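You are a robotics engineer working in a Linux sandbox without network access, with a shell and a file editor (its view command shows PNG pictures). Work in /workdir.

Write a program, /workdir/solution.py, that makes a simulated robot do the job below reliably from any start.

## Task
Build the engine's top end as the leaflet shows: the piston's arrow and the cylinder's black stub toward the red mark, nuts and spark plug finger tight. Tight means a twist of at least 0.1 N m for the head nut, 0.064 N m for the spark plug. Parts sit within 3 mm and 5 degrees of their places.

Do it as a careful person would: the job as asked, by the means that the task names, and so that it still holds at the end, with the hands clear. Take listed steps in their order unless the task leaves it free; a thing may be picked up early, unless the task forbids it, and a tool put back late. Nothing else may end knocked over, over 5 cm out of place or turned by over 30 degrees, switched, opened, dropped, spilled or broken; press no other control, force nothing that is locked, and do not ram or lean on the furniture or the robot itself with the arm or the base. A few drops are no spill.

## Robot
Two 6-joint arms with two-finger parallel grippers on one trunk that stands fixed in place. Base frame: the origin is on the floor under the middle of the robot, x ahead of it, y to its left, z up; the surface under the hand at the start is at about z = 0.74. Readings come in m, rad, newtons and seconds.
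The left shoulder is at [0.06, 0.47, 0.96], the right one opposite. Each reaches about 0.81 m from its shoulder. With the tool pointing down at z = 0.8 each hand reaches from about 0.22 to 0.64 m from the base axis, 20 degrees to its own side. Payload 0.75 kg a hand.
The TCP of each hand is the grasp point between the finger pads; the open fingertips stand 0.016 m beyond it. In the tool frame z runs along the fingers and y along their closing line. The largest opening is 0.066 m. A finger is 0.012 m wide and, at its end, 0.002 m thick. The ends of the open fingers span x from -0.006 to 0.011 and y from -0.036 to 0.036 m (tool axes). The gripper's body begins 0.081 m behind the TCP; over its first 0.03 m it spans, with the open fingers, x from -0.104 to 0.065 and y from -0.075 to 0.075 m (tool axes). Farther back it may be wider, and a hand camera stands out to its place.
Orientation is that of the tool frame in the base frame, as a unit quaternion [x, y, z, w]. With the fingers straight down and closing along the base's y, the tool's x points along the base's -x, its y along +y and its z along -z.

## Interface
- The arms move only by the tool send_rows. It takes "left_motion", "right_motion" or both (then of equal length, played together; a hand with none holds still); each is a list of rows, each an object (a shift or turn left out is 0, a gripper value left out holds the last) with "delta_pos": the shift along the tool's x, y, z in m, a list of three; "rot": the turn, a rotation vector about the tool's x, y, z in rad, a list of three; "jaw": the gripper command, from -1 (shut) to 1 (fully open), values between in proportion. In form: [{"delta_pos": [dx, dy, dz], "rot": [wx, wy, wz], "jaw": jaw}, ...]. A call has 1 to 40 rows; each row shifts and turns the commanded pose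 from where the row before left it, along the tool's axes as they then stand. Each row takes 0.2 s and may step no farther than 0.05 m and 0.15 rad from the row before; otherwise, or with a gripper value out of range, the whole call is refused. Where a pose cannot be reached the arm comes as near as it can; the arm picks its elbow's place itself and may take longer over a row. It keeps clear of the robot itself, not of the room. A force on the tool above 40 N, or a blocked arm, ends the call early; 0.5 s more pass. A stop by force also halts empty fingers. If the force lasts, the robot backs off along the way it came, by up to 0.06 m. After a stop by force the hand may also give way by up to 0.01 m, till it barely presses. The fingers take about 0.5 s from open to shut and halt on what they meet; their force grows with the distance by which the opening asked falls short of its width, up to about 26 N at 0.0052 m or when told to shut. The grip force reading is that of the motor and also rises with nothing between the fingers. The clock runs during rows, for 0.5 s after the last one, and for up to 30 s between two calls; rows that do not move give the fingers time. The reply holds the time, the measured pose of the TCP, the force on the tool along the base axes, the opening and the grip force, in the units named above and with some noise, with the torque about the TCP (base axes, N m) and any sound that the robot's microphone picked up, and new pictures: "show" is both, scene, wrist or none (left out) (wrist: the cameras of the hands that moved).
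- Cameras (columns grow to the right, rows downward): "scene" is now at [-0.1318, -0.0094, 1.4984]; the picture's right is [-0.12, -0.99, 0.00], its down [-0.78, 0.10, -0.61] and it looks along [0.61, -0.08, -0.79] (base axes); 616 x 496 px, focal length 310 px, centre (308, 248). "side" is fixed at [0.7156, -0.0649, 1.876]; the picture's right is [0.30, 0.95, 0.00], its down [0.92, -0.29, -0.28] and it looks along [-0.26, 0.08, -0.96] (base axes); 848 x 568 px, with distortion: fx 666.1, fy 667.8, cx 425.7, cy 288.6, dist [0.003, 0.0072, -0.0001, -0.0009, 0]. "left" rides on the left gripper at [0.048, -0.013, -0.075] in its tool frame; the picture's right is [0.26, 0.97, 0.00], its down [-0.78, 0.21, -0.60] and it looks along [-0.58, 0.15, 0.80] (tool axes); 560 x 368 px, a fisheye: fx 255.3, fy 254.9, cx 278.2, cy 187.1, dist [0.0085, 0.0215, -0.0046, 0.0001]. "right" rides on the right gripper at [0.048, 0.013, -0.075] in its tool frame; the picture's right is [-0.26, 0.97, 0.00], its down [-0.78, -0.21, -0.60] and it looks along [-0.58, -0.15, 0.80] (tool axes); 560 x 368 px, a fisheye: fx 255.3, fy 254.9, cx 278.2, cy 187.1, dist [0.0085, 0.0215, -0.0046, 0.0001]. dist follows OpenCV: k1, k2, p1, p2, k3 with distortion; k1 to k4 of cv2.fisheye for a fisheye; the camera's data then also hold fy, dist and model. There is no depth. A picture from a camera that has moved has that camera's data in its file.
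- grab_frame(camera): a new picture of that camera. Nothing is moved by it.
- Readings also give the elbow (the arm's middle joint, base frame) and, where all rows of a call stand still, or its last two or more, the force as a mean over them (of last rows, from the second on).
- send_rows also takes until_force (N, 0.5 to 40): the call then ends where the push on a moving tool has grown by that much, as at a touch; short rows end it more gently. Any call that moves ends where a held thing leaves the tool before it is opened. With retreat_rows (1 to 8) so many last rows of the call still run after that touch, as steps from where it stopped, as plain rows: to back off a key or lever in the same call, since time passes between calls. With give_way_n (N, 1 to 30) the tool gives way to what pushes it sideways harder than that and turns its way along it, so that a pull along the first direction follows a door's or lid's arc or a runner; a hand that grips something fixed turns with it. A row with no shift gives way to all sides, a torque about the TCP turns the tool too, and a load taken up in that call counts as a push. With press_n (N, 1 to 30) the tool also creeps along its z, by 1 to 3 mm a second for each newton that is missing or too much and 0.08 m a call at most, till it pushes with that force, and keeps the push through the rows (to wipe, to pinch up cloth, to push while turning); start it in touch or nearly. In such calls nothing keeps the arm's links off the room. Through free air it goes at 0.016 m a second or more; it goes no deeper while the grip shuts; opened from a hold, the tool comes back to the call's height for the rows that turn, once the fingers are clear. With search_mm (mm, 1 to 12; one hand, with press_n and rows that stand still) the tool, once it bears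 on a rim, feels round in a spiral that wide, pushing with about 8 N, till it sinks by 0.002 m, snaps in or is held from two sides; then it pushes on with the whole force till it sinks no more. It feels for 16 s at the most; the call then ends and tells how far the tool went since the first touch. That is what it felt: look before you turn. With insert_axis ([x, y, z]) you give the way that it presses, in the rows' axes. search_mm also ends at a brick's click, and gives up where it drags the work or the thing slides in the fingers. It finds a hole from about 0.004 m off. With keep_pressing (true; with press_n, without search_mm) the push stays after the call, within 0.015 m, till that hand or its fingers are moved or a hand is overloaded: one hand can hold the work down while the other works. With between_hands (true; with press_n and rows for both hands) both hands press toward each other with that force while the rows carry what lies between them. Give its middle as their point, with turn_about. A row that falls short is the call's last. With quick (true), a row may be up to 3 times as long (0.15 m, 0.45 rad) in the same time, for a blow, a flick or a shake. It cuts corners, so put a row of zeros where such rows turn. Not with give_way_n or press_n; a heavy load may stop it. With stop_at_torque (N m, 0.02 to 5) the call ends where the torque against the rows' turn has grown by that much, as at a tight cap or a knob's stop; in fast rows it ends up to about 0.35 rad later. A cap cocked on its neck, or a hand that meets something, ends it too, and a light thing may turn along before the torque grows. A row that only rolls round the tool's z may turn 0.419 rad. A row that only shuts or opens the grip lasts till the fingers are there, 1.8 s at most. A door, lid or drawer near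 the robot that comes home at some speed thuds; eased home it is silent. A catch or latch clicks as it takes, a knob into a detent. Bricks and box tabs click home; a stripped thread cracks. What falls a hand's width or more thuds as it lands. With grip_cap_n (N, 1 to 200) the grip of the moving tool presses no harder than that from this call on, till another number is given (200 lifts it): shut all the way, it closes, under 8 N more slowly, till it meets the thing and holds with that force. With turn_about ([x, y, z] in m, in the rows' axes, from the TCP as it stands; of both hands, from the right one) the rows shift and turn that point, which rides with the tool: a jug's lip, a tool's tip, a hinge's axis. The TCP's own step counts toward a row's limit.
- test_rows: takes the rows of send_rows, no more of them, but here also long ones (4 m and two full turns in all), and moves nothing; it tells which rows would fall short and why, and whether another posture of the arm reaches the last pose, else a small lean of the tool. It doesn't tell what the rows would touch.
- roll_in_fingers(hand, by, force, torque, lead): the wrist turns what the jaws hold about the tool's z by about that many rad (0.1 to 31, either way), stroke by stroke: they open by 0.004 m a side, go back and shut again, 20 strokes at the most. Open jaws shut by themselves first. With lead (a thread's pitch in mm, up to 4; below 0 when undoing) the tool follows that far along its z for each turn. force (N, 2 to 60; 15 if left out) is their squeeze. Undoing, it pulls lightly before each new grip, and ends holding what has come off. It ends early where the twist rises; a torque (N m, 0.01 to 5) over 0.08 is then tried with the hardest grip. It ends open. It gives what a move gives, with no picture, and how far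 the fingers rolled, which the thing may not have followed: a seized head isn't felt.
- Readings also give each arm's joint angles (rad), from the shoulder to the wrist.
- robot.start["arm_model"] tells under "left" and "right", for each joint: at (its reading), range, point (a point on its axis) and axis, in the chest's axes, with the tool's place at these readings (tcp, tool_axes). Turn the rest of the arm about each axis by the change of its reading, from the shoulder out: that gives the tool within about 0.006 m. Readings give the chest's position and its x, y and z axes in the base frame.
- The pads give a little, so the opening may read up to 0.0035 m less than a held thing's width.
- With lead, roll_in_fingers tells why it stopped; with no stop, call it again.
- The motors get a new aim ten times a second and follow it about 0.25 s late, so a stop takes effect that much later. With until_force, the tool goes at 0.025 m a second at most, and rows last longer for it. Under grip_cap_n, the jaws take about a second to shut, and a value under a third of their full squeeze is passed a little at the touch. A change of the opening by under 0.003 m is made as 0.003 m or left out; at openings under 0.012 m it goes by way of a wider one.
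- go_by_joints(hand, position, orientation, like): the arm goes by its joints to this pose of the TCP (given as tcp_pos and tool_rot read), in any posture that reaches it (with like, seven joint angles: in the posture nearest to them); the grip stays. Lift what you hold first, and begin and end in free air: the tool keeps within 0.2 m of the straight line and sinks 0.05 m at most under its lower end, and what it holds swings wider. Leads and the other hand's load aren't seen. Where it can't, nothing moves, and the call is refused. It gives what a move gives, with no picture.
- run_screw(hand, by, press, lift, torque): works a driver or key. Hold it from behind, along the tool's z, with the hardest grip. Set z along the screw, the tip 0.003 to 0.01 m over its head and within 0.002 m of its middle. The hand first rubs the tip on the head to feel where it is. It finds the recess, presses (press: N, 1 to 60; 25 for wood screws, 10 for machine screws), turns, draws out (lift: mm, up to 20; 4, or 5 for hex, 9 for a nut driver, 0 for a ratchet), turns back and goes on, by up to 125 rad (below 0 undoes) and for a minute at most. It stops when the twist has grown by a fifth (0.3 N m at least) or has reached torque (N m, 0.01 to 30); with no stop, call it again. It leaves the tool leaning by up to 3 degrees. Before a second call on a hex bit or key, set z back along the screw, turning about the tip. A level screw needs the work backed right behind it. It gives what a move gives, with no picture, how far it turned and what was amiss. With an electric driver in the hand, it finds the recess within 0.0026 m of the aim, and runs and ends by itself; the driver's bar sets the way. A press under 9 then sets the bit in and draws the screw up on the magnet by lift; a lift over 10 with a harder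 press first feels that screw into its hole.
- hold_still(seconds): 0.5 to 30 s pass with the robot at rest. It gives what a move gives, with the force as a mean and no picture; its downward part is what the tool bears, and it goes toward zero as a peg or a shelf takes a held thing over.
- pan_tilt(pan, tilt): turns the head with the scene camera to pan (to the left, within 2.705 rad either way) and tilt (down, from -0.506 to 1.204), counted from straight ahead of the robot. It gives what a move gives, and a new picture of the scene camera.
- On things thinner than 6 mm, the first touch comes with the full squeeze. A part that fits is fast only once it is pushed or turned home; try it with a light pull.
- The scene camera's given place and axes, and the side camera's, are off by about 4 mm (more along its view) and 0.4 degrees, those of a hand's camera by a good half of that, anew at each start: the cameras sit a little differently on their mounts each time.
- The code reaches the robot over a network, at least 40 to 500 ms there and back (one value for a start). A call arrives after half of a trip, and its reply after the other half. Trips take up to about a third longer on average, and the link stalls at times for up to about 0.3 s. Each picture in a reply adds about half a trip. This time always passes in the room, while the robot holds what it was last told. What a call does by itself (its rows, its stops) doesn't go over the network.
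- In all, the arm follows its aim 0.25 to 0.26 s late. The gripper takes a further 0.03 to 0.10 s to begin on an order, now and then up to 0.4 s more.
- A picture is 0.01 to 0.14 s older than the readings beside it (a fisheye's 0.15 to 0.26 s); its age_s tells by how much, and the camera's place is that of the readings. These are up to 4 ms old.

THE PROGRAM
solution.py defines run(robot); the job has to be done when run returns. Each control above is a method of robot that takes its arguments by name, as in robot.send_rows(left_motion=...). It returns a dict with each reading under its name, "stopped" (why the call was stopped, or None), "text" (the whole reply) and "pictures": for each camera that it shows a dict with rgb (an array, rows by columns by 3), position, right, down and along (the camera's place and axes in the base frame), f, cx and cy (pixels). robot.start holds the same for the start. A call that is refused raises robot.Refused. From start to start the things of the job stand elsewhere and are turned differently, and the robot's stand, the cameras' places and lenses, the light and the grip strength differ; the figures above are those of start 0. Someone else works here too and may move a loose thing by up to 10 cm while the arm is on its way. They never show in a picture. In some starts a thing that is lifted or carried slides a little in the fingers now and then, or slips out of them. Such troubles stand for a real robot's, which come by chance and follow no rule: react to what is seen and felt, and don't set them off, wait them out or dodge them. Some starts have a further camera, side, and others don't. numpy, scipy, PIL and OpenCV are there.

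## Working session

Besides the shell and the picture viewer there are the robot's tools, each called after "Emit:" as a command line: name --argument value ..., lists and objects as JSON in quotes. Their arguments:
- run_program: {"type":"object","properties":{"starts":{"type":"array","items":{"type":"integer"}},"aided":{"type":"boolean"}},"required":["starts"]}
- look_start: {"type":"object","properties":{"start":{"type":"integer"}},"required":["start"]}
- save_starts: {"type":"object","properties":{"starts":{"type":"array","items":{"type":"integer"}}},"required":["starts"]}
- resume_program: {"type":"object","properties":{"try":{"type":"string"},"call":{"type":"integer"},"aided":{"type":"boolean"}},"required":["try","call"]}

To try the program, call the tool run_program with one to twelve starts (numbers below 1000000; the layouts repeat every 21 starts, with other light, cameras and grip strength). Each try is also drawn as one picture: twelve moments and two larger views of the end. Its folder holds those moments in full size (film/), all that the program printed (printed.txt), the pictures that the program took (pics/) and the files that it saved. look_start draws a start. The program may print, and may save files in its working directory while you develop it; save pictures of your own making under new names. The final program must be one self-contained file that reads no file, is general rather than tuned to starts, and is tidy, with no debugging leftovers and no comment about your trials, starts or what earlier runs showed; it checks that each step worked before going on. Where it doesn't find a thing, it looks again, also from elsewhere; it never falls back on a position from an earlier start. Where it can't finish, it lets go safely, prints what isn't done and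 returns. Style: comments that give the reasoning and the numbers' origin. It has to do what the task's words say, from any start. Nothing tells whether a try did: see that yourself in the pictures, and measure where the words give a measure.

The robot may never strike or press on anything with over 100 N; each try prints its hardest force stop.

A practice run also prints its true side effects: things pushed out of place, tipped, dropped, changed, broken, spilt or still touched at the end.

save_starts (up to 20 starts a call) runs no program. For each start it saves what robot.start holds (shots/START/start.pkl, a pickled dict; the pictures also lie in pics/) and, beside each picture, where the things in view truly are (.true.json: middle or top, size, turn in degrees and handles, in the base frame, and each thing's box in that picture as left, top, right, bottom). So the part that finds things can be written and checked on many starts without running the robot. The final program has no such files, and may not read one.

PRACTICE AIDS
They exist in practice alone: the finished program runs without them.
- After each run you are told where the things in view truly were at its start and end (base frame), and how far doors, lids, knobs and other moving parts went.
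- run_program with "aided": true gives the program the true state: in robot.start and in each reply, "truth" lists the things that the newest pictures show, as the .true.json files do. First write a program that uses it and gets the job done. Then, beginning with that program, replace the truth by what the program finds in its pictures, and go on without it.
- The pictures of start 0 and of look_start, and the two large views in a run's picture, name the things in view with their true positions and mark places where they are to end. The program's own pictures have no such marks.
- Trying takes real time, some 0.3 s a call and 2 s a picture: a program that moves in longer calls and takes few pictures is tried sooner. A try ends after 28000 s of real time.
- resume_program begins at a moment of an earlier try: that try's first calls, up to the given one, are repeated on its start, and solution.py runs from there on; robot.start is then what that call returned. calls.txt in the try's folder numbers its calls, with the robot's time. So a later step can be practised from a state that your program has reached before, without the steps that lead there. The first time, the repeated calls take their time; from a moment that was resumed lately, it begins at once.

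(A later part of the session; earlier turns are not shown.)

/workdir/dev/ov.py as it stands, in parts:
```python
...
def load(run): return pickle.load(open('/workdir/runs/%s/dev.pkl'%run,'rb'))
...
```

View /workdir/start0/pics/000_scene.png

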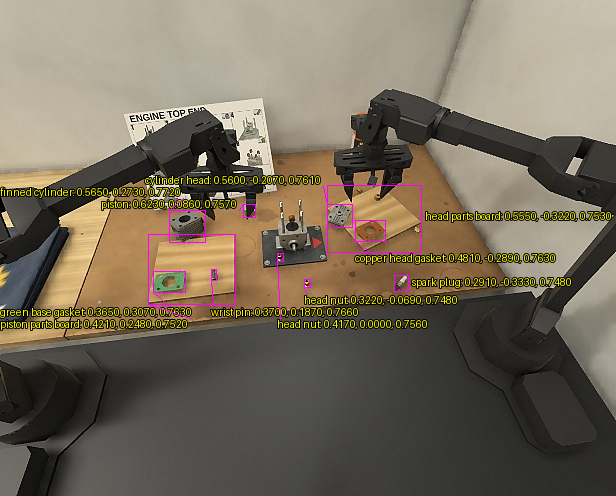

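```bash
cd /workdir; ls runs; grep -v "  fit\|settle" runs/014_start1/notes.txt | cut -c1-230 | head -150
```

```text
003_start0
004_start0
004_start2
004_start8
005_start13
005_start16
006_start0
006_start13
006_start2
006_start8
007_start0
007_start13
008_start0
008_start13
009_start0
009_start13
010_start13
010_start8
011_start13
011_start8
012_start13
012_start9
013_start1
013_start13
013_start3
013_start5
013_start6
013_start8
014_start0
014_start1
014_start13
014_start2
014_start3
014_start5
014_start6
014_start8
   3    5 engine [ 0.466 -0.036  0.74 ] -90.29
  12   33 cal left [ 1.606 -0.765  0.256 -5.159 -0.05   1.035] [ 0.     0.722 -2.403  3.696  1.731  0.   ] [ 0.466 -0.049  0.74 ]
  21   62 cal right [-0.734 -0.987 -0.368  0.4    1.432 -1.88 ] [0.    1.766 2.818 4.239 3.702 0.   ] [ 0.463 -0.049  0.74 ]
  24   68 SWEEP 024_left 0.848 0.837
  27   75 SWEEP 027_right 0.6966 0.6726
  29   81 SWEEP 029_right 0.5969 0.5504
  31   87 SWEEP 031_right 0.5173 0.4385
  33   93 SWEEP 033_right 0.4546 0.3711
  36  100 SWEEP 036_left 0.3688 0.2652
  38  104 SWEEP 038_left 0.3088 0.217
  40  110 SWEEP 040_left 0.2627 0.1778
  42  114 SWEEP 042_left 0.2306 0.1422
  44  119 SWEEP 044_left 0.2006 0.1081
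  47  128 SWEEP 047_right 0.1619 0.07259
  49  134 SWEEP 049_right 0.1429 0.06148
  51  141 SWEEP 051_right 0.1255 0.04741
  53  146 SWEEP 053_right 0.1141 0.04593
  54  148 SNAP setup
  54  148 ===== gasket
  58  158 fetch base gasket direct inf 1.473 [0.24828515825202815, inf] TRUE [-375.  -59.   23.] yaw -113.0 tilt 0 est-true [ 0.1 -2.1  2.2]
  68  182 grip base gasket left at[-21.   0.  -2.] az0 p45 width 0.0574 off [-0.0 -0.4 0.2 -0.2 -0.5 0.0] [0.1 -0.5 0.6 -0.2 -0.6 -0.0]
  71  188 hand over 2.241 [ 0.36 -0.04  0.98] at[-3.  0. -2.] az180 p55
  84  228 grip base gasket right at[-3.  0. -2.] az180 p55 width 0.0574 off [0.8 -0.1 1.0 -0.3 0.3 0.2] [0.5 -0.1 1.6 -0.1 0.1 0.3]
  87  235 bring base gasket 2.384
  96  265 align [0.5 -0.6 -0.6 -0.2 0.2 0.2] sd [0.4 0.2 0.2 0.2 0.1 0.3] TRUE [ -3.  -0. 176.] yaw -90.0 tilt 0 est-true [-0.2 -3.5  0.9]
 101  283 align [0.0 -0.6 0.0 -0.3 -0.1 0.2] sd [0.4 0.2 0.2 0.2 0.1 0.3] TRUE [ -4.  -2. 177.] yaw -90.0 tilt 0 est-true [ 1.  -3.9  0.6]
 103  287 enter base gasket (0, 0) short -0.7418 [0.5 0.5 -8.7 -0.1 -0.2 0.4] TRUE [ -3.   0. 164.] yaw -90.0 tilt 0 est-true [ 0.4 -3.3  0.8]
 104  291 advance F 0 [0.3 0.5 43.7 -0.0 0.0 0.2]
 105  293 advance F 0 [0.4 0.2 23.2 0.1 0.1 0.1]
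 106  296 advance F 0 [0.4 0.1 3.8 0.1 0.3 0.0]
 107  297 advance F 0 [0.1 -0.3 0.5 -0.0 0.4 0.0]
 108  299 sunk 0.0004826 [-0.5 -0.5 8.2 0.1 -0.0 -0.2] TRUE [ -4.  -1. 101.] yaw -90.0 tilt 0 est-true [ 0.7 -3.2  0.2]
 112  307 placed [-0.5 -0.5 0.2 0.2 0.1 0.1] TRUE [-4. -1. 93.] yaw -90.0 tilt 0 est-true [ 0.7 -3.3  0.2]
 112  307 SNAP gasket
 112  307 ===== piston
 115  320 route fails at 0.025 right [[ 0.93   0.518  1.807 -0.015  0.466  0.038]
 [ 1.255  0.845  1.357 -0.781  1.144  2.057]] [0.018 0.02 ]
 117  327 fetch piston direct 2.821 1.201 [0.3340271404800116, 0.2873817550231843] TRUE [  9. -89.  21.] yaw -133.0 tilt 14 est-true [-1.  -1.3  0. ]
 118  329 route fails at 0.025 right [[ 1.253  0.856  1.359 -0.792  1.146  2.072]
 [ 1.065  0.47   1.797 -0.553  0.556  0.666]] [0.015 0.03 ]
 129  358 grip piston right at[-1.  0. 26.] az180 p15 width 0.0342 off [0.5 -0.4 -0.6 0.2 0.1 0.5] [-1.3 -0.3 0.2 0.1 -0.1 0.5]
 132  364 bring piston 2.414
 140  395 align [-0.3 0.0 -0.7 -0.3 0.1 -0.1] sd [0.3 0.2 0.2 0.2 0.2 0.5] TRUE [ -2.  -0. 154.] yaw -90.0 tilt 1 est-true [ 0.4 -2.   0.4]
 142  399 enter piston (0, 0) short -1.128 [0.2 -0.3 -9.1 -0.5 -0.1 -0.0] TRUE [ -2.  -1. 141.] yaw -90.0 tilt 1 est-true [ 0.3 -2.4  1. ]
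 143  402 advance F 0 [-0.4 0.2 1.9 -0.6 0.0 -0.0]
 144  404 advance F 0 [-0.5 0.4 1.6 -0.6 0.1 -0.1]
 145  405 advance F 0 [-0.3 0.3 1.0 -0.6 0.0 -0.1]
 146  406 sunk 0.001023 [-0.0 0.1 4.7 -0.7 -0.1 -0.1] TRUE [ -2.  -1. 131.] yaw -90.0 tilt 1 est-true [ 0.9 -2.1  0.3]
 150  415 placed [0.3 0.5 0.0 0.2 -0.4 0.3] TRUE [ -2.  -1. 126.] yaw -90.0 tilt 0 est-true [ 1.  -2.2  0.6]
 150  415 SNAP piston
 150  415 ===== pin
 155  432 fetch pin direct 1.234 0.1413 [0.9674920375672607, inf] TRUE [-262. -103.   25.] yaw -113.0 tilt 90 est-true [ 0.7 -0.6  0.7]
 165  459 grip pin left at[10.  0. -2.] az0 p-30 width 0.0084 off [0.2 -0.4 -0.7 -0.1 -0.5 -0.3] [0.4 -0.5 -0.1 -0.1 -0.4 -0.2]
 168  466 bring pin 0.1379
 172  482 hole [  0.536 -17.22  125.507] [0.4 0.5 0.3 0.2 -0.2 0.6]
 177  501 align [0.1 0.6 0.7 0.3 1.1 -0.3] sd [0.2 0.2 0.2 2.7 0.9 0.5] TRUE [ -2. -38. 126.] yaw 89.0 tilt 87 est-true [ 0.2 -2.6  0.5]
 180  511 align [-0.1 0.2 0.3 0.0 0.8 -0.1] sd [0.2 0.2 0.2 2.7 0.8 0.5] TRUE [ -2. -38. 125.] yaw 90.0 tilt 88 est-true [ 0.3 -2.4  0.9]
 182  515 enter pin (0, 0) short -0.381 [-7.4 -0.2 -0.3 0.0 0.3 -0.3] TRUE [ -2. -26. 125.] yaw 90.0 tilt 88 est-true [-0.3 -2.4  0.3]
 183  518 advance F 0 [-0.1 0.4 0.1 0.3 0.3 0.1]
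 184  519 pin in -7.545e-05 [-0.3 -1.3 -1.8 1.0 -0.8 -0.7] TRUE [ -2. -17. 125.] yaw 90.0 tilt 88 est-true [ 0.3 -1.7 -1.7] TRUE [ -2.  -0. 126.] yaw -90.0 tilt 0 est-true [ 0.8 -2.5  0.9]
 188  528 pin let go [-1.1 -1.8 -0.8 0.7 -0.3 -2.5] TRUE [ -2. -17. 125.] yaw 91.0 tilt 90 est-true [ 1.1 -0.9 -1.1]
 202  570 push 0 [-0.638 -0.207  0.028] TRUE [ -2.   0. 125.] yaw 90.0 tilt 90 est-true [-17.2  -2.7   0.5]
 204  575 pushed TRUE [ -2.   1. 125.] yaw 90.0 tilt 90 est-true [-1.4 -2.3  0.7]
 204  575 SNAP pin
 204  575 ===== cylinder
 210  596 fetch cylinder direct inf 0.4464 [0.5696794418538925, inf] TRUE [-293.   85.   36.] yaw -28.0 tilt 0 est-true [-3.4  0.3  3.4]
 210  596 relay left 2.355 at[ 1.  0. 35.] az0 p5 [0.324 0.04  0.74 ] -90
 221  626 grip cylinder left at[ 1.  0. 35.] az0 p5 width 0.0577 off [0.5 0.6 0.3 -0.3 -0.0 -0.3] [-0.6 0.6 0.4 -0.2 -0.1 -0.4]
 227  643 put at [1.8 2.0 1.1 0.4 0.0 0.2]
 234  664 fetch cylinder direct 1.217 0.4464 [0.5468743955642541, 0.6275019509605008] TRUE [ -81. -137.   27.] yaw -90.0 tilt 0 est-true [1.5 3.6 0.8]
 245  692 grip cylinder right at[-4.  0. 36.] az0 p-25 width 0.0577 off [-0.3 0.3 0.6 0.2 -0.1 0.4] [0.5 0.7 0.6 0.1 0.1 0.4]
 248  698 bring cylinder 0.5363
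 258  735 align [-0.3 -0.3 -0.1 -0.4 0.1 0.3] sd [0.3 0.4 0.3 0.2 0.2 0.2] TRUE [  2.  -0. 204.] yaw -90.0 tilt 0 est-true [0.2 2.6 0. ]
 260  739 enter cylinder (0, 0) short 1.195 [-0.0 -0.1 -6.8 -0.4 0.1 0.2] TRUE [  3.  -0. 193.] yaw -90.0 tilt 0 est-true [0.5 3.3 0.3]
 261  743 advance F 0 [-0.3 0.6 55.0 -0.3 0.2 0.1]
 262  745 advance F 0 [0.4 0.2 35.8 -0.3 0.2 0.1]
 263  748 advance F 0 [-0.0 -0.1 16.6 -0.3 0.2 0.1]
 264  750 advance F 0 [-0.6 0.2 1.1 -0.4 0.4 0.1]
 265  752 sunk 0.001115 [-0.6 0.5 0.1 -0.4 -0.0 0.2] TRUE [  3.   0. 120.] yaw -90.0 tilt 0 est-true [0.5 3.1 0.8]
 269  760 placed [-0.1 0.8 0.6 0.3 -0.2 0.4] TRUE [  3.  -1. 120.] yaw -90.0 tilt 0 est-true [1.5 2.7 1.3]
 269  760 SNAP cylinder
 269  760 ===== copper
 274  777 fetch head gasket direct 1.229 0.8119 [inf, 0.24745069031125927] TRUE [199. -82.  23.] yaw -91.0 tilt 0 est-true [-0.8 -1.3  0.7]
 275  779 route fails at 0.025 right [[ 0.357  0.229  2.215  0.597  0.58  -1.52 ]
 [ 0.808  0.607  1.577 -0.306  1.296 -0.614]] [0.03  0.019]
 285  808 grip head gasket right at[ 2. -0. -3.] az180 p-25 width 0.0574 off [0.5 0.2 0.2 0.1 -0.0 0.2] [1.3 -0.1 0.5 0.2 0.2 0.2]
 288  814 bring head gasket 0.8824
 296  846 align [0.1 -0.0 -0.5 0.3 0.1 0.1] sd [0.3 0.2 0.3 0.3 0.3 0.2] TRUE [ -2.  -1. 175.] yaw 90.0 tilt 0 est-true [ 0.5 -2.3  2.3]
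 298  850 enter head gasket (0, 0) short -1.278 [-0.5 0.4 -9.3 0.0 0.3 -0.0] TRUE [ -2.  -1. 163.] yaw 90.0 tilt 0 est-true [ 0.2 -2.9  1.5]
 299  853 advance F 0 [-0.2 -0.2 -0.2 0.0 0.3 -0.1]
 300  854 sunk -0.0002345 [-0.1 -0.0 7.3 -0.3 0.7 -0.1] TRUE [ -2.  -1. 155.] yaw 90.0 tilt 0 est-true [ 0.6 -2.4  0.7]
 304  863 placed [-0.5 1.0 1.0 -0.9 0.3 0.2] TRUE [ -1.  -2. 148.] yaw 90.0 tilt 0 est-true [ 0.6 -1.8  1.4]
 304  863 SNAP copper
 304  863 ===== head
 309  882 fetch head direct 1.967 0.8807 [inf, 1.0263015241631732] TRUE [310. 190.  10.] yaw 68.0 tilt 0 est-true [-3.  -3.1  1.8]
 319  907 grip head right at[ 1. -0.  6.] az180 p-30 width 0.0577 off [-0.1 -0.1 -0.3 0.3 0.2 0.0] [0.8 1.7 -0.0 -0.2 0.3 0.4]
 322  914 bring head 0.7604
 330  944 align [0.1 0.0 0.8 -0.4 0.3 0.0] sd [0.4 0.2 0.4 0.2 0.2 0.2] TRUE [ -2.  -1. 186.] yaw 90.0 tilt 1 est-true [ 0.4 -1.9  3. ]
 332  948 enter head (0, 0) short 0.4255 [-0.2 -0.1 -7.6 -0.5 0.3 -0.1] TRUE [ -2.  -1. 174.] yaw 90.0 tilt 1 est-true [ 0.6 -2.2  2.7]
 333  952 advance F 0 [1.1 -0.3 4.4 -0.3 0.0 0.0]
 334  953 advance F 0 [1.1 -0.6 4.3 -0.1 -0.1 -0.1]
 335  954 advance F 0 [1.1 -0.5 4.3 -0.0 -0.2 -0.2]
 336  957 advance F 3 [1.2 -0.6 3.5 0.0 -0.3 -0.4]
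 337  958 advance F 6 [1.1 -0.8 3.2 0.2 -0.4 -0.5]
 338  960 sunk 0.003164 [0.7 -0.6 2.5 0.9 0.3 -0.4] TRUE [ -3.   0. 160.] yaw 90.0 tilt 0 est-true [ 0.5 -2.2  2.5]
 342  969 placed [0.2 -0.6 3.4 -1.1 0.4 -0.7] TRUE [ -3.   0. 160.] yaw 90.0 tilt 0 est-true [ 0.1 -2.8  3.4]
 342  969 SNAP head
 342  969 ===== nut0
 347  987 fetch nut direct 1.155 0.2612 [0.9763847996930206, 0.4897815720489071] TRUE [  69. -149.    8.] yaw 32.0 tilt 0 est-true [-0.2  0.1 -0.9]
 357 1014 grip nut right at[1. 1. 9.] az60 p40 width 0.0122 off [0.1 -0.2 0.1 0.7 0.1 -0.6] [-0.7 -0.7 0.6 0.7 0.1 -0.6]
 360 1020 first stroke 0.3518 1 -230
 361 1022 bring nut 0.4003
 368 1044 align [-0.4 -0.3 0.2 -0.1 -0.4 0.2] sd [0.3 0.4 0.2 0.9 0.7 1.0] TRUE [ 23.  21. 184.] yaw 11.0 tilt 3 est-true [-0.2 -3.6  1.4]
 370 1048 set on [-1.5 -2.3 -0.5 -3.9 1.0 -0.3] TRUE [ 24.  21. 179.] yaw 12.0 tilt 0 est-true [-0.  -4.3  1.7]
 373 1058 align [0.2 -0.2 -1.1 0.2 0.6 0.9] sd [0.3 0.4 0.2 0.9 0.7 1.0] TRUE [ 22.  21. 183.] yaw 13.0 tilt 4 est-true [ 0.3 -4.1  1.1]
 375 1063 set on [0.9 0.3 1.3 -0.5 -0.4 -0.3] TRUE [ 21.  21. 181.] yaw 12.0 tilt 4 est-true [ 0.4 -4.2  1.5]
 378 1070 align [-0.0 -0.3 -0.9 0.4 -0.2 0.5] sd [0.3 0.5 0.2 0.9 0.7 1.0] TRUE [ 22.  22. 183.] yaw 13.0 tilt 5 est-true [-0.  -4.4  1.3]
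 380 1074 set on [2.6 -1.2 1.1 0.4 -1.0 0.3] TRUE [ 22.  23. 181.] yaw 12.0 tilt 5 est-true [ 0.7 -3.5  1.2]
 384 1086 align [-0.3 -0.6 -0.1 0.6 -0.1 0.6] sd [0.3 0.5 0.2 0.9 0.7 1.0] TRUE [ 23.  20. 184.] yaw 12.0 tilt 5 est-true [ 0.2 -3.8  1. ]
 386 1091 set on [-1.2 -1.7 -0.8 -3.0 1.6 0.5] TRUE [ 24.  21. 179.] yaw 12.0 tilt 0 est-true [-0.  -3.7  1.4]
 388 1104 turned [-0.9 0.6 -1.4 -0.4 -0.2 -119.9] 0.0122
 390 1108 pulled [-1.3 0.4 -1.3 -1.2 -0.6 -119.9] TRUE [ 24.  20. 179.] yaw -109.0 tilt 0 est-true [-0.3 -2.4  0.9] 0.0122
 393 1116 strokes 2.038 1 -170 at[ 1.  0. 11.] az0 p15
 403 1154 stroke 0 off [0.4 -0.3 0.2 -0.2 0.0 0.1] 12.2/-0.09 end [0.2 -0.8 1.4 0.5 0.1 -0.1] z 170.9 yaw -2 TRUE [ 24.  20. 179.] yaw 13
 405 1168 stroke 1 off [-0.8 0.9 -0.6 -0.5 0.0 -0.1] 12.2/-0.04 end [-1.0 -0.6 0.1 0.5 -0.3 0.1] z 170.5 yaw 0 TRUE [ 24.  20. 178.] yaw 10
 407 1182 stroke 2 off [-0.1 0.1 0.3 -0.0 0.1 -0.1] 12.2/-0.07 end [-0.7 -0.7 0.7 0.6 0.2 0.2] z 170.1 yaw 0 TRUE [ 24.  19. 178.] yaw -1
 410 1196 stroke 3 off [0.3 0.2 -0.1 -0.4 0.2 0.3] 12.2/-0.06 end [-0.1 -0.5 0.4 0.5 -0.1 -0.1] z 169.6 yaw -2 TRUE [ 24.  20. 177.] yaw 13
 412 1210 stroke 4 off [-0.6 -0.7 -0.4 -0.1 -0.2 0.0] 12.2/-0.03 end [-1.3 -0.8 0.6 0.2 -0.0 -0.3] z 169.2 yaw 0 TRUE [ 24.  20. 177.] yaw 10
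 414 1224 stroke 5 off [-0.7 0.1 0.2 -0.0 -0.0 -0.2] 12.2/-0.05 end [-0.9 -0.8 0.5 0.2 -0.3 0.0] z 168.8 yaw 0 TRUE [ 24.  19. 176.] yaw -1
 417 1238 stroke 6 off [0.1 -0.6 0.7 0.2 -0.0 0.2] 12.2/-0.02 end [-0.3 -0.3 1.0 0.5 -0.1 -0.2] z 168.3 yaw -2 TRUE [ 24.  20. 176.] yaw 13
 419 1252 stroke 7 off [-0.3 -0.7 0.0 -0.1 0.0 -0.1] 12.2/-0.04 end [-0.8 -0.8 0.4 0.2 -0.2 -0.4] z 167.9 yaw 0 TRUE [ 24.  19. 176.] yaw 11
 421 1265 stroke 8 off [0.6 -0.5 0.4 -0.0 0.0 0.1] 12.2/-0.01 end [0.3 -0.6 0.6 0.2 -0.2 -0.3] z 167.5 yaw 0 TRUE [ 24.  20. 175.] yaw -1
 424 1280 stroke 9 off [0.6 0.6 0.5 -0.2 0.3 0.1] 12.2/-0.05 end [0.3 -0.7 1.0 0.2 -0.0 -0.4] z 167.1 yaw -2 TRUE [ 24.  20. 175.] yaw 13
 426 1294 stroke 10 off [0.2 -1.0 0.5 0.1 -0.3 0.1] 12.2/-0.09 end [-0.2 -0.8 1.4 0.0 -0.4 -0.1] z 166.6 yaw 0 TRUE [ 24.  20. 174.] yaw 10
 428 1307 stroke 11 off [0.5 0.6 0.4 0.3 0.0 -0.1] 12.2/-0.00 end [0.2 -0.6 1.0 0.3 0.1 -0.1] z 166.2 yaw 0 TRUE [ 24.  20. 174.] yaw -1
 431 1322 stroke 12 off [0.2 0.4 -0.1 -0.0 -0.0 -0.0] 12.2/-0.04 end [-0.3 -0.6 0.3 0.6 -0.1 -0.1] z 165.9 yaw -3 TRUE [ 24.  20. 174.] yaw 13
 433 1336 stroke 13 off [-0.5 0.2 -0.6 -0.1 0.2 0.0] 12.2/-0.01 end [-1.2 -0.9 0.1 0.2 -0.2 0.1] z 165.5 yaw 0 TRUE [ 24.  19. 173.] yaw 10
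 435 1350 stroke 14 off [-0.4 0.3 0.4 -0.0 -0.2 0.1] 12.2/-0.01 end [-1.0 -0.8 1.0 0.4 -0.1 0.1] z 165.1 yaw 0 TRUE [ 24.  19. 173.] yaw -1
 438 1364 stroke 15 off [-0.5 0.4 0.6 0.1 -0.1 -0.1] 12.2/-0.00 end [-1.0 -0.7 1.5 0.3 -0.2 -0.0] z 164.6 yaw -3 TRUE [ 24.  19. 172.] yaw 13
 440 1379 stroke 16 off [-0.1 -0.7 0.4 -0.2 0.1 -0.1] 12.2/-0.17 end [-0.8 -0.7 1.3 0.3 -0.0 -0.7] z 164.2 yaw 0 TRUE [ 24.  20. 172.] yaw 11
 442 1392 stroke 17 off [-0.6 0.3 -0.1 -0.0 -0.2 -0.0] 13.6/-0.03 end [-1.7 -0.7 0.4 0.1 -0.5 -0.0] z 163.8 yaw 0 TRUE [ 24.  20. 172.] yaw -8
 459 1422 stroke 18 off [-0.3 -0.4 0.6 0.0 -0.1 0.2] 13.0/0.07 12.2/0.01 12.2/-0.34 13.0/-0.28 13.6/-0.22 13.9/-0.12 13.9/-0.08 13.3/0.01 12.8/0.11 12.2/-0.12 12.5/-0.33 13.3/-0.22 13.6/-0.18 13.9/-0.12 13.6/-0.06 end [-0.5 -0.7 0
 476 1453 stroke 19 off [0.4 -0.8 0.4 0.0 -0.2 -0.1] 13.0/0.06 12.2/0.15 12.2/-0.26 12.8/-0.30 13.6/-0.21 13.9/-0.11 13.9/-0.06 13.6/0.02 12.8/0.07 12.2/0.01 12.5/-0.35 13.3/-0.27 13.6/-0.25 13.9/-0.19 13.6/-0.09 end [-0.2 -0.9 0.
 493 1484 stroke 20 off [0.8 -0.4 0.3 0.1 0.1 0.0] 13.3/0.06 12.5/0.08 12.2/-0.21 12.8/-0.31 13.3/-0.30 13.9/-0.17 13.9/-0.08 13.6/-0.02 13.0/0.03 12.2/0.06 12.5/-0.32 13.0/-0.24 13.6/-0.24 13.9/-0.19 13.9/-0.08 end [-0.4 -0.7 0.7
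 510 1514 stroke 21 off [0.7 -0.3 -0.2 0.0 -0.2 0.1] 13.3/0.01 12.8/0.04 12.2/-0.11 12.5/-0.30 13.3/-0.28 13.6/-0.20 13.9/-0.15 13.6/-0.03 13.3/0.02 12.5/0.09 12.2/-0.27 12.8/-0.31 13.6/-0.26 13.9/-0.17 13.9/-0.12 end [-1.4 -0.8 0
 527 1545 stroke 22 off [0.2 -0.4 -0.7 0.0 0.0 0.0] 13.6/-0.02 12.8/0.05 12.2/0.02 12.5/-0.37 13.3/-0.25 13.6/-0.19 13.9/-0.09 13.6/-0.06 13.3/0.03 12.5/0.09 12.2/-0.28 12.8/-0.31 13.3/-0.25 13.9/-0.20 13.9/-0.13 end [-1.2 -0.7 0.
 544 1575 stroke 23 off [0.2 -0.1 0.4 0.1 -0.1 -0.0] 13.6/-0.02 13.0/0.04 12.2/0.09 12.2/-0.30 13.0/-0.26 13.6/-0.19 13.9/-0.16 13.9/-0.05 13.3/0.00 12.8/0.08 12.2/-0.14 12.5/-0.29 13.3/-0.24 13.6/-0.22 13.9/-0.12 end [-1.1 -0.9 0
 545 1580 SNAP nut0
 545 1580 ===== plug
 555 1615 TROUBLE the plug isn't where it was
```

```bash
cd /workdir; cat dev/det.py dev/detsum.py dev/plan.py dev/ov.py; ls runs/014_start1 runs/014_start1/pics | head -40
```

```text
exec(open('/workdir/dev/plan.py').read()); exec('def load'+open('/workdir/dev/ov.py').read().split("if __name__")[0].split('def load')[1])
def prep(run):
    D=load(run); n=int(run.split('start')[1]); job=bare(n%21)
    f=[f for f in D['fits'] if f['what']=='engine' and f['good'] and f['pic']<'024'][-1]; E=f['cam']@f['T']
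    job.engine=Thing(job.belief,ENGINE,pose((*E[:2,3],TABLE),rz(heading(E[:3,0]))),flat_doubt(1,0.3)); job.things.append(job.engine)
    truth={}
    for f in D['fits']:
        if f['pic']<'055':
            for t in f['truth'] or []: truth[(t['name'],)+tuple(np.round(t['centre'],2))]=t
    return D,job,list(truth.values())
def pose_view(D,job,name):
    f=[f for f in D['fits'] if f['pic']==name][-1]; v=view_of(D,name); v.name=name
    for a in job.arms: a.error[:]=0; a.q=job.home(a); a._pose=None; job.belief.forget(a,np.diag(np.r_[SLOP,SAG*0+1e-6,SLOP]**2))
    if 'scene' in name: v.camera=Frame(job.belief,f['cam'],doubt(3,0.4))
    else:
        a=getattr(job,name[4:]); h=[g for g in D['fits'] if g['pic']==name and g['what']=='hand '+a.side]
        if h: a.camera.set(inv(h[0]['T']),doubt(0.2,0.1),a)
        a.q=joints_for(a.side,f['cam']@inv(a.camera.local)); a._pose=None; v.camera=a.camera
    job.arrange(v); return v
if __name__=='__main__':
  ims=[]
  for run in sys.argv[1:]:
    run='014_start'+run; D,job,truth=prep(run)
    t=[t for t in truth if 'leaflet' in t['name']][0]; job.things.append(Thing(job.belief,LEAFLET,pose((*t['centre'][:2],TABLE),rz((t['yaw']+90)*DEG))@pose((-0.0965,0,0)),flat_doubt(2,1)))
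    E=job.engine.T[:3,3]
    for name in [l.split()[3] for l in open('runs/%s/notes.txt'%run) if 'SWEEP' in l]:
        v=pose_view(D,job,name); t0=time.time()
        T=Tints(v,np.array([(E[0]-0.215,-0.62),(0.75,0.5)]),job.engine.T)
        for kind in PARTS[:8]:
            for place in T.peaks(kind):
                f=T.recognise(kind,place)
                if f.T is None: continue
                f.contrast=T.filling(kind,f.T)*T.in_sight(kind.shape,f.T)
                W=v.T@f.T; m=carry(W,kind.shape.middle)
                tr=min([t for t in truth if t['name'] in NAMES.values()],key=lambda t:norm(t['centre']-m)); d=norm(tr['centre']-m)
                ok=tr['name']==NAMES[kind.name] and d<0.02
                print(run[9:],name,kind.name.replace(' ','_'),'OK' if ok else 'NO','%.2f %.2f n%d d%.0f'%(f.score,f.contrast,f.count,d*1e3),tr['name'].replace(' ','_'),'yaw %.0f/%.0f tilt %.0f/%.0f z%.0f'%(heading(W[:3,0])/DEG,tr['yaw'],np.arccos(W[2,2])/DEG,tr['tilt'],(m[2]-TABLE)*1e3),'%.1fs'%(time.time()-t0),flush=True)
import collections
R=[l.split() for l in open('/tmp/d.txt')]
for k in 'cylinder head base_gasket head_gasket piston plug pin nut'.split():
    ok=sorted((float(r[4]),float(r[5])) for r in R if r[2]==k and r[3]=='OK' and float(r[5])!=0)
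    print(k,len(ok),'OK lowest',sorted(ok)[:5],sorted(ok,key=lambda a:a[1])[:5])
    no=sorted(([float(r[4]),float(r[5]),r[0],r[1],r[6],r[7],r[8],r[-2]] for r in R if r[2]==k and r[3]=='NO' and float(r[5])>0.1),key=lambda a:-a[0]*a[1])
    for a in no[:6]: print('    NO',*a)
    print('   per start',dict(collections.Counter(r[0] for r in R if r[2]==k and r[3]=='OK' and float(r[5])>0.25 and float(r[4])>0.43)))
import sys,pickle,glob,time
exec(''.join(open(f).read() for f in sorted(glob.glob('/workdir/src/[a-y]_*.py'))+['/workdir/dev/harness.py']))
import json,os
def truth_of(n):
    truth=[]
    for m in (n%21,n%21+21):
        for f in glob.glob('/workdir/shots/%d/pics/*.true.json'%m): t=json.load(open(f)); truth+=t if isinstance(t,list) else t['things']
    return truth
class Rb: pass
def bare(n):
    r=Rb(); r.start=pickle.load(open('/workdir/shots/%d/start.pkl'%n,'rb')); return Job(r)
def fake(n):
    job=bare(n); E=json.load(open('/workdir/dev/engines.json'))[str(n%21)]
    job.engine=Thing(job.belief,ENGINE,pose((*E,TABLE),rz(-np.pi/2)),flat_doubt(1,1)); job.things.append(job.engine)
    job.room.append((Shape().prism(box(300,900),0,300,edges='').done(),pose((E[0]+0.37,0.35,TABLE),ry(0.25))))
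    job.room.append((Shape().prism(box(2000,100),0,1500,edges='').done(),pose((0.5,-0.70,0))))
    from_truth(job,truth_of(n))
    for a in job.arms: a.error[:]=0; a.q=job.home(a); a._pose=None; a.halt()
    return job
"""usage: ov.py run_start pic[:what] ... [-s scale] [-r radius_px] [-n]  overlay of the fits on the pictures"""
import sys,pickle,glob
exec(''.join(open(f).read() for f in sorted(glob.glob('/workdir/src/[a-y]_*.py'))))
np.set_printoptions(linewidth=200,suppress=True,precision=3)
def load(run): return pickle.load(open('/workdir/runs/%s/dev.pkl'%run,'rb'))
def view_of(D,name):
    p=dict(D['pics'][name]); p['rgb']=cv2.imdecode(p['rgb'],1); return View(p)
def overlay(D,name,what=None,scale=2,rad=None,plain=False,gain=1.0):
    v=view_of(D,name); fits=[f for f in D['fits'] if f['pic']==name]
    im=cv2.resize(np.clip(255*(v.rgb/255.)**(1/gain),0,255).astype(np.uint8),None,fx=scale,fy=scale,interpolation=cv2.INTER_CUBIC)
    mid=None
    for f in fits:
        sh=eval(f['shape']); v.covers=[(eval(k),T) for k,T in f['covers'] if k]
        i,uv,n=v.edges(sh,f['T'],2.5)
        if what and what in f['what']: mid=v.pixel(carry(f['T'],sh.middle if f['what']!='engine' else np.array([0,0,.13])))
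        if plain: continue
        for p in (uv+0.5)*scale-0.5: cv2.circle(im,(int(round(p[0])),int(round(p[1]))),0 if scale<4 else 1,(0,255,0) if f['good'] else (255,0,0),-1)
    if rad and mid is not None:
        c=(np.clip(mid,rad,[v.width-rad,v.height-rad])*scale).astype(int); r=int(rad*scale); im=im[max(c[1]-r,0):c[1]+r,max(c[0]-r,0):c[0]+r].copy()
    cv2.putText(im,name,(4,14),0,0.5,(255,255,0),1); return im
def montage(ims,path='/workdir/view/a.png',width=1700):
    h=max(i.shape[0] for i in ims); w=max(i.shape[1] for i in ims); n=max(1,min(len(ims),width//w))
    out=np.zeros((h*((len(ims)+n-1)//n),w*n,3),np.uint8)
    for k,i in enumerate(ims): out[k//n*h:k//n*h+i.shape[0],k%n*w:k%n*w+i.shape[1]]=i
    cv2.imwrite(path,out[...,::-1])
if __name__=='__main__':
    import argparse
    ap=argparse.ArgumentParser(); ap.add_argument('items',nargs='+'); ap.add_argument('-s',type=float,default=1.4); ap.add_argument('-r',type=int); ap.add_argument('-n',action='store_true'); ap.add_argument('-g',type=float,default=1.0); ap.add_argument('-w')
    a=ap.parse_args(); ims=[]
    for it in a.items:
        if '_start' in it: D=load(it); continue
        name,_,what=it.partition(':')
        for nm in ([name] if '_' in name else [k for k in D['pics'] if k.startswith('%03d_'%int(name))]):
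            ims.append(overlay(D,nm,what or a.w,a.s,a.r,a.n,a.g))
    montage(ims)
runs/014_start1:
calls.txt
dev.pkl
film
film.png
notes.txt
pics
printed.txt
snap_copper_304.b64
snap_cylinder_269.b64
snap_gasket_112.b64
snap_head_342.b64
snap_nut0_545.b64
snap_pin_204.b64
snap_piston_150.b64
snap_setup_54.b64
solution.py

runs/014_start1/pics:
000_left.json
000_left.png
000_right.json
000_right.png
000_scene.json
000_scene.png
000_side.json
000_side.png
004_scene.json
004_scene.png
006_left.json
006_left.png
009_left.json
009_left.png
013_left.json
013_left.png
016_left.json
016_left.png
020_right.json
020_right.png
023_right.json
```

```bash
cd /workdir; python - <<'E'
import cv2,numpy as np,glob
ims=[]
for r in ['014_start0','014_start2','014_start3','014_start8','014_start13','014_start6']:
    f=sorted(glob.glob('runs/%s/pics/*scene.png'%r))[1]; im=cv2.imread(f)[60:360]; cv2.putText(im,r,(5,15),0,0.5,(0,0,255)); ims.append(im)
cv2.imwrite('view/a.png',cv2.resize(np.vstack([np.hstack(ims[i:i+2]) for i in (0,2,4)]),None,fx=1.3,fy=1.3,interpolation=cv2.INTER_CUBIC))
E
```

```text
(no output)
```

View /workdir/view/a.png

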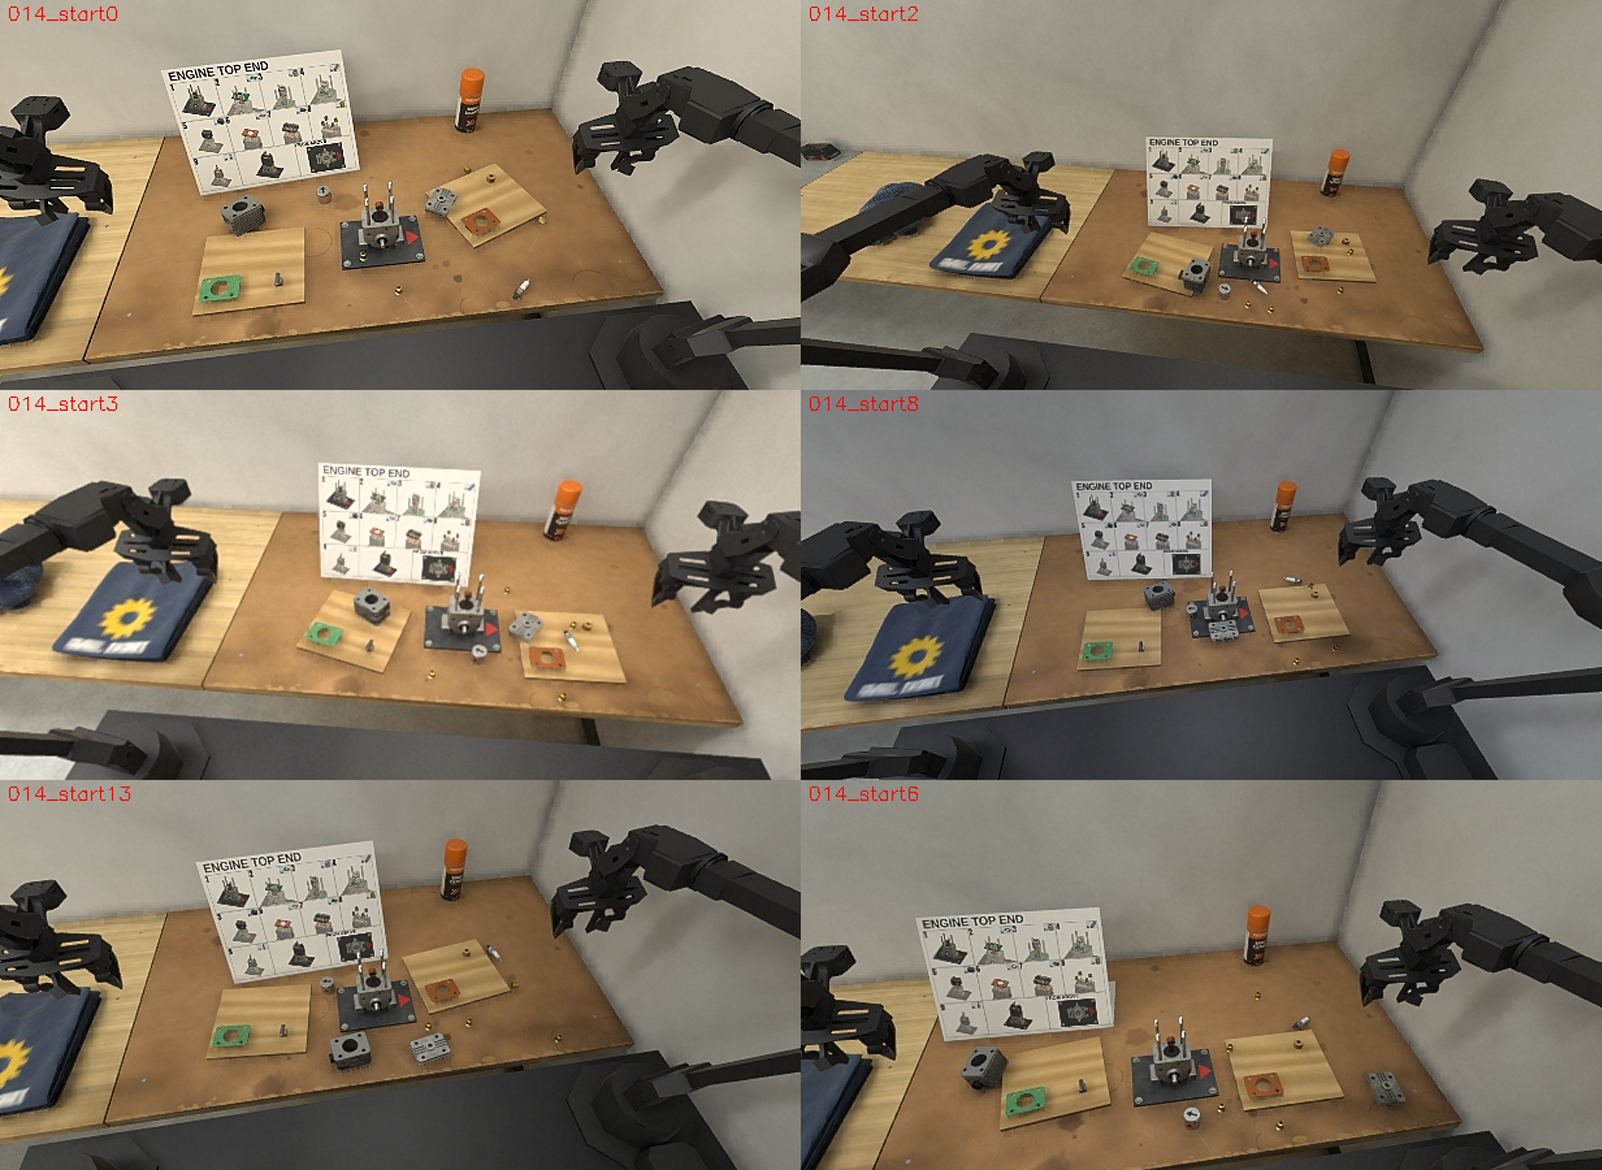

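```bash
cd /workdir; grep -h "STOPPED\|TEXT\|TROUBLE\|EXC" runs/01[34]_start*/notes.txt | cut -c1-260 | sed 's/^ *[0-9]* *[0-9]* //' | sort | uniq -c | sort -rn | head -40; grep -l "left the tool" runs/*/notes.txt
```

```text
      2 TROUBLE the plug isn't where it was
      2 TROUBLE the pin isn't to be seen in the fingers
      2 TEXT stops so far: 1, the hardest at 40 N
      2 EXC Trouble("the piston can't reach its place as it is held") at bring:1524 < stack:1609 < <lambda>:1895 < main:1906 < run:1871
      1 TROUBLE stopped in row 7 (left hand): the held thing left the tool; the commanded pose is now the measured one
      1 TROUBLE stopped in row 7 (left hand): the force on the tool passed its limit at 40 N (the readings are from after the stop); the commanded pose is now the measured one
      1 TROUBLE stopped in row 35 (right hand): the held thing left the tool; the commanded pose is now the measured one
      1 TROUBLE no grip on the pin
      1 TEXT stops so far: 1, the hardest at 42 N
      1 TEXT stopped in row 8 (right hand): the force on the tool passed its limit at 40 N (the readings are from after the stop); the commanded pose is now the measured one
      1 TEXT stopped in row 7 (left hand): the held thing left the tool; the commanded pose is now the measured one
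      1 TEXT stopped in row 7 (left hand): the force on the tool passed its limit at 40 N (the readings are from after the stop); the commanded pose is now the measured one
      1 TEXT stopped in row 4 (left hand): the force on the tool passed its limit at 42 N (the readings are from after the stop); the commanded pose is now the measured one
      1 TEXT stopped in row 35 (right hand): the held thing left the tool; the commanded pose is now the measured one
      1 TEXT left hand out of reach, approached as far as the arm can: row 7 (row 7: the arm is stretched; short by 0.019 m and 0.052 rad)
      1 TEXT left hand out of reach, approached as far as the arm can: row 5 (row 5: the arm can't take that pose from this posture; short by 0.033 m and 0.087 rad)
      1 STOPPED stopped in row 8 (right hand): the force on the tool passed its limit at 40 N (the readings are from after the stop); the commanded pose is now the measured one
      1 STOPPED stopped in row 7 (left hand): the held thing left the tool; the commanded pose is now the measured one
      1 STOPPED stopped in row 7 (left hand): the force on the tool passed its limit at 40 N (the readings are from after the stop); the commanded pose is now the measured one
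      1 STOPPED stopped in row 4 (left hand): the force on the tool passed its limit at 42 N (the readings are from after the stop); the commanded pose is now the measured one
      1 STOPPED stopped in row 35 (right hand): the held thing left the tool; the commanded pose is now the measured one
      1 EXC Trouble('the fingers missed the pin') at reach_for:1343 < take:1352 < fetch:1465 < bring:1519 < fit_pin:1627 < <lambda>:1896
      1 EXC Trouble('no place to look from') at vantage:1191 < inspect:1269 < fetch:1459 < bring:1519 < stack:1609 < <lambda>:1895
      1 EXC Trouble('no grip on the pin') at fetch:1558 < bring:1601 < fit_pin:1716 < <lambda>:2026 < main:2038 < run:1996
      1 EXC Trouble("the plug isn't where it was") at inspect:1358 < fetch:1540 < start_thread:1795 < screw:1889 < <lambda>:2031 < main:2038
      1 EXC Trouble("the pin isn't to be seen in the fingers") at check_hold:1459 < enter:1668 < fit_pin:1722 < <lambda>:2026 < main:2038 < run:1996
      1 EXC Trouble("the pin isn't to be seen in the fingers") at check_hold:1459 < bring:1602 < fit_pin:1716 < <lambda>:2026 < main:2038 < run:1996
      1 EXC Trouble("the head isn't where it was") at reach_for:1332 < take:1352 < fetch:1465 < bring:1519 < stack:1609 < <lambda>:1899
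      1 EXC Stopped('stopped in row 8 (right hand): the force on the tool passed its limit at 40 N (the readings are from after the stop); the commanded pose is now the measured one') at send:996 < send:1830 < settle:1035 < settle:1836 < stack:1611 < <lambda
      1 EXC Stopped('stopped in row 7 (left hand): the held thing left the tool; the commanded pose is now the measured one') at send:1024 < send:1952 < slide:1043 < take:1435 < fetch:1564 < bring:1601
      1 EXC Stopped('stopped in row 7 (left hand): the force on the tool passed its limit at 40 N (the readings are from after the stop); the commanded pose is now the measured one') at send:1024 < send:1952 < settle:1062 < settle:1958 < put:1528 < fetch:156
      1 EXC Stopped('stopped in row 4 (left hand): the force on the tool passed its limit at 42 N (the readings are from after the stop); the commanded pose is now the measured one') at send:1024 < send:1952 < travel:1133 < sweep:1335 < setup:2013 < main:203
      1 EXC Stopped('stopped in row 35 (right hand): the held thing left the tool; the commanded pose is now the measured one') at send:1024 < send:1952 < run_down:1865 < screw:1890 < nut:2022 < <lambda>:2030
runs/014_start5/notes.txt
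runs/014_start6/notes.txt
```

```bash
cd /workdir; grep -v "settle" runs/014_start6/notes.txt | tail -12 | cut -c1-230; python - <<'E'
import pickle,numpy as np
np.set_printoptions(precision=3,suppress=True,linewidth=200)
for r,n in (('014_start6',3),('014_start5',3),('014_start0',3),('014_start13',2)):
    D=pickle.load(open('runs/%s/dev.pkl'%r,'rb'))
    print(r)
    for s in D['sends'][-n:]:
        p=s['reply']; sd=s['side']; print(' ',s['call'],sd,p[sd+'_grip_width'],p[sd+'_gripper_force'],p[sd+'_contact_force'],p['stopped'] and p['stopped'][:60],s['q'],s['rows'])
E
grep -v "settle" runs/014_start5/notes.txt | tail -8 | cut -c1-330;  grep -v "settle" runs/014_start3/notes.txt | tail -14 | cut -c1-230
```

```text
 111  285   fit 111_right piston 0.61 n193 s1.0  [1.9 -0.3 0.7 -0.3 0.1 0.3]
 113  291   fit 113_right piston 0.72 n170 s0.8  [0.2 -0.4 -0.1 -0.3 -0.1 0.0]
 113  291 fetch piston direct 5.102 1.441 [0.305186697131649, 0.29733882259923083] TRUE [  27. -129.   17.] yaw 66.0 tilt 0 est-true [0.8 0.9 0.2]
 113  291 relay left 2.46 at[-0. -1. 26.] az-100 p30 [0.294 0.    0.74 ] -45
 118  306   fit 118_left piston 0.54 n204 s2.5  [1.5 1.5 0.2 0.1 -0.2 0.0]
 121  313   fit 121_left piston 0.52 n239 s1.4  [0.6 0.2 0.0 0.1 -0.1 0.1]
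 125  322 grip piston left at[-0. -1. 26.] az-100 p30 width 0.0344 off [0.1 0.8 -0.3 -0.2 0.2 -0.3] [-0.9 0.1 0.3 -0.2 0.1 0.0]
 127  327 STOPPED stopped in row 7 (left hand): the held thing left the tool; the commanded pose is now the measured one
 127  327 TEXT stopped in row 7 (left hand): the held thing left the tool; the commanded pose is now the measured one
 127  327 TROUBLE stopped in row 7 (left hand): the held thing left the tool; the commanded pose is now the measured one
 127  327 EXC Stopped('stopped in row 7 (left hand): the held thing left the tool; the commanded pose is now the measured one') at send:1024 < send:1952 < slide:1043 < take:1435 < fetch:1564 < bring:1601
 127  327 END cpu 20.08
014_start6
  125 left 0.0344 32.5 [-3.4, 13.3, 5.0] None [-1.191  0.836  1.303  0.469  0.596 -0.973] 2
  126 left 0.0344 33.7 [-1.0, 2.8, -9.5] None [-1.189  0.806  1.3    0.43   0.639 -0.93 ] 8
  127 left 0.0 25.6 [1.3, -0.8, 1.1] stopped in row 7 (left hand): the held thing left the tool;  [-1.206  0.711  1.348  0.422  0.679 -0.926] 7
014_start5
  510 right 0.0221 0.1 [-20.2, -9.3, -2.6] None [ 0.541  0.679  1.143  0.695  1.173 -1.455] 1
  510 left 0.0627 0.0 [0.3, 0.6, -0.3] None [-0.608  0.395  1.583 -0.968  0.738  1.473] 1
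  511 right 0.0 23.9 [-5.0, -6.2, -2.7] stopped in row 35 (right hand): the held thing left the tool [ 0.997  0.739  1.028 -0.71   1.29   1.485] 35
014_start0
  299 left 0.0577 26.3 [1.0, -2.4, 1.7] None [-1.194  1.051  0.884  0.323  0.411 -0.515] 1
  300 left 0.0577 26.0 [-6.5, 21.6, 4.5] None [-1.192  1.079  0.889  0.339  0.379 -0.529] 8
  301 left 0.0577 25.6 [-2.6, 9.7, -0.1] stopped in row 7 (left hand): the force on the tool passed i [-1.193  1.079  0.896  0.302  0.396 -0.504] 15
014_start13
  34 left 0.0659 0.3 [-13.8, 22.8, -1.3] None [-0.887  1.102  0.296 -0.026  1.36  -0.623] 1
  35 left 0.0659 0.0 [3.9, -3.9, -1.7] stopped in row 4 (left hand): the force on the tool passed i [-0.907  1.145  0.25   0.054  1.359 -0.621] 13
 510 1453   fit 510_right nut 0.61 n99 s2.8  [-0.1 -0.1 0.8 -0.4 0.1 -17.4]
 510 1453   fit 510_left nut 0.55 n41 s0.6  [0.0 0.1 0.0 -0.0 0.0 -0.2]
 510 1453 stroke 18 off [0.6 -0.1 1.5 0.1 -0.1 -0.1] 12.0/0.00 end [6.2 0.8 -3.0 0.3 1.3 -0.8] z 164.4 yaw -18 TRUE [ 27.  18. 171.] yaw 51
 511 1462 STOPPED stopped in row 35 (right hand): the held thing left the tool; the commanded pose is now the measured one
 511 1462 TEXT stopped in row 35 (right hand): the held thing left the tool; the commanded pose is now the measured one
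 511 1462 TROUBLE stopped in row 35 (right hand): the held thing left the tool; the commanded pose is now the measured one
 511 1462 EXC Stopped('stopped in row 35 (right hand): the held thing left the tool; the commanded pose is now the measured one') at send:1024 < send:1952 < run_down:1865 < screw:1890 < nut:2022 < <lambda>:2030
 511 1462 END cpu 67.55
 175  436 placed [0.4 -0.5 -0.8 -0.5 -0.8 -0.5] TRUE [ -0.   2. 126.] yaw -90.0 tilt 0 est-true [-2.2 -0.4 -0.4]
 175  436 SNAP piston
 175  436 ===== pin
 178  446   fit 178_left pin 0.68 n58 s1.1  [-1.5 0.0 0.8 -0.0 -1.0 -0.1]
 180  452   fit 180_left pin 0.63 n64 s1.6  [0.6 -1.1 -0.7 0.1 0.5 -0.1]
 180  452 fetch pin direct 1.313 0.3906 [0.8928368438061633, inf] TRUE [-226.  -88.   26.] yaw -105.0 tilt 90 est-true [-1.  -0.4  0. ]
 185  464   fit 185_left pin 0.59 n50 s2.2  [-0.1 -2.3 -0.4 -0.4 -0.1 -0.0]
 187  467   fit 187_left pin 0.52 n58 s1.0  [-0.4 -0.1 -0.3 -0.0 0.2 0.1]
 190  472 grip pin left at[-9.  0. -2.] az0 p50 width 0.0088 off [0.8 -0.3 -0.1 0.2 -0.0 0.2] [-0.1 -0.7 0.5 0.4 -0.2 0.0]
 193  477   fit 193_left pin 0.32 n52 s1.9 BAD [2.2 -0.3 1.6 0.1 -2.7 -2.1]
 193  477   fit 193_left pin 0.37 n46 s1.9 BAD [-6.8 -0.7 -2.1 -0.1 13.9 0.7]
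 193  477 TROUBLE the pin isn't to be seen in the fingers
 193  477 EXC Trouble("the pin isn't to be seen in the fingers") at check_hold:1459 < bring:1602 < fit_pin:1716 < <lambda>:2026 < main:2038 < run:1996
 193  477 END cpu 27.06
```

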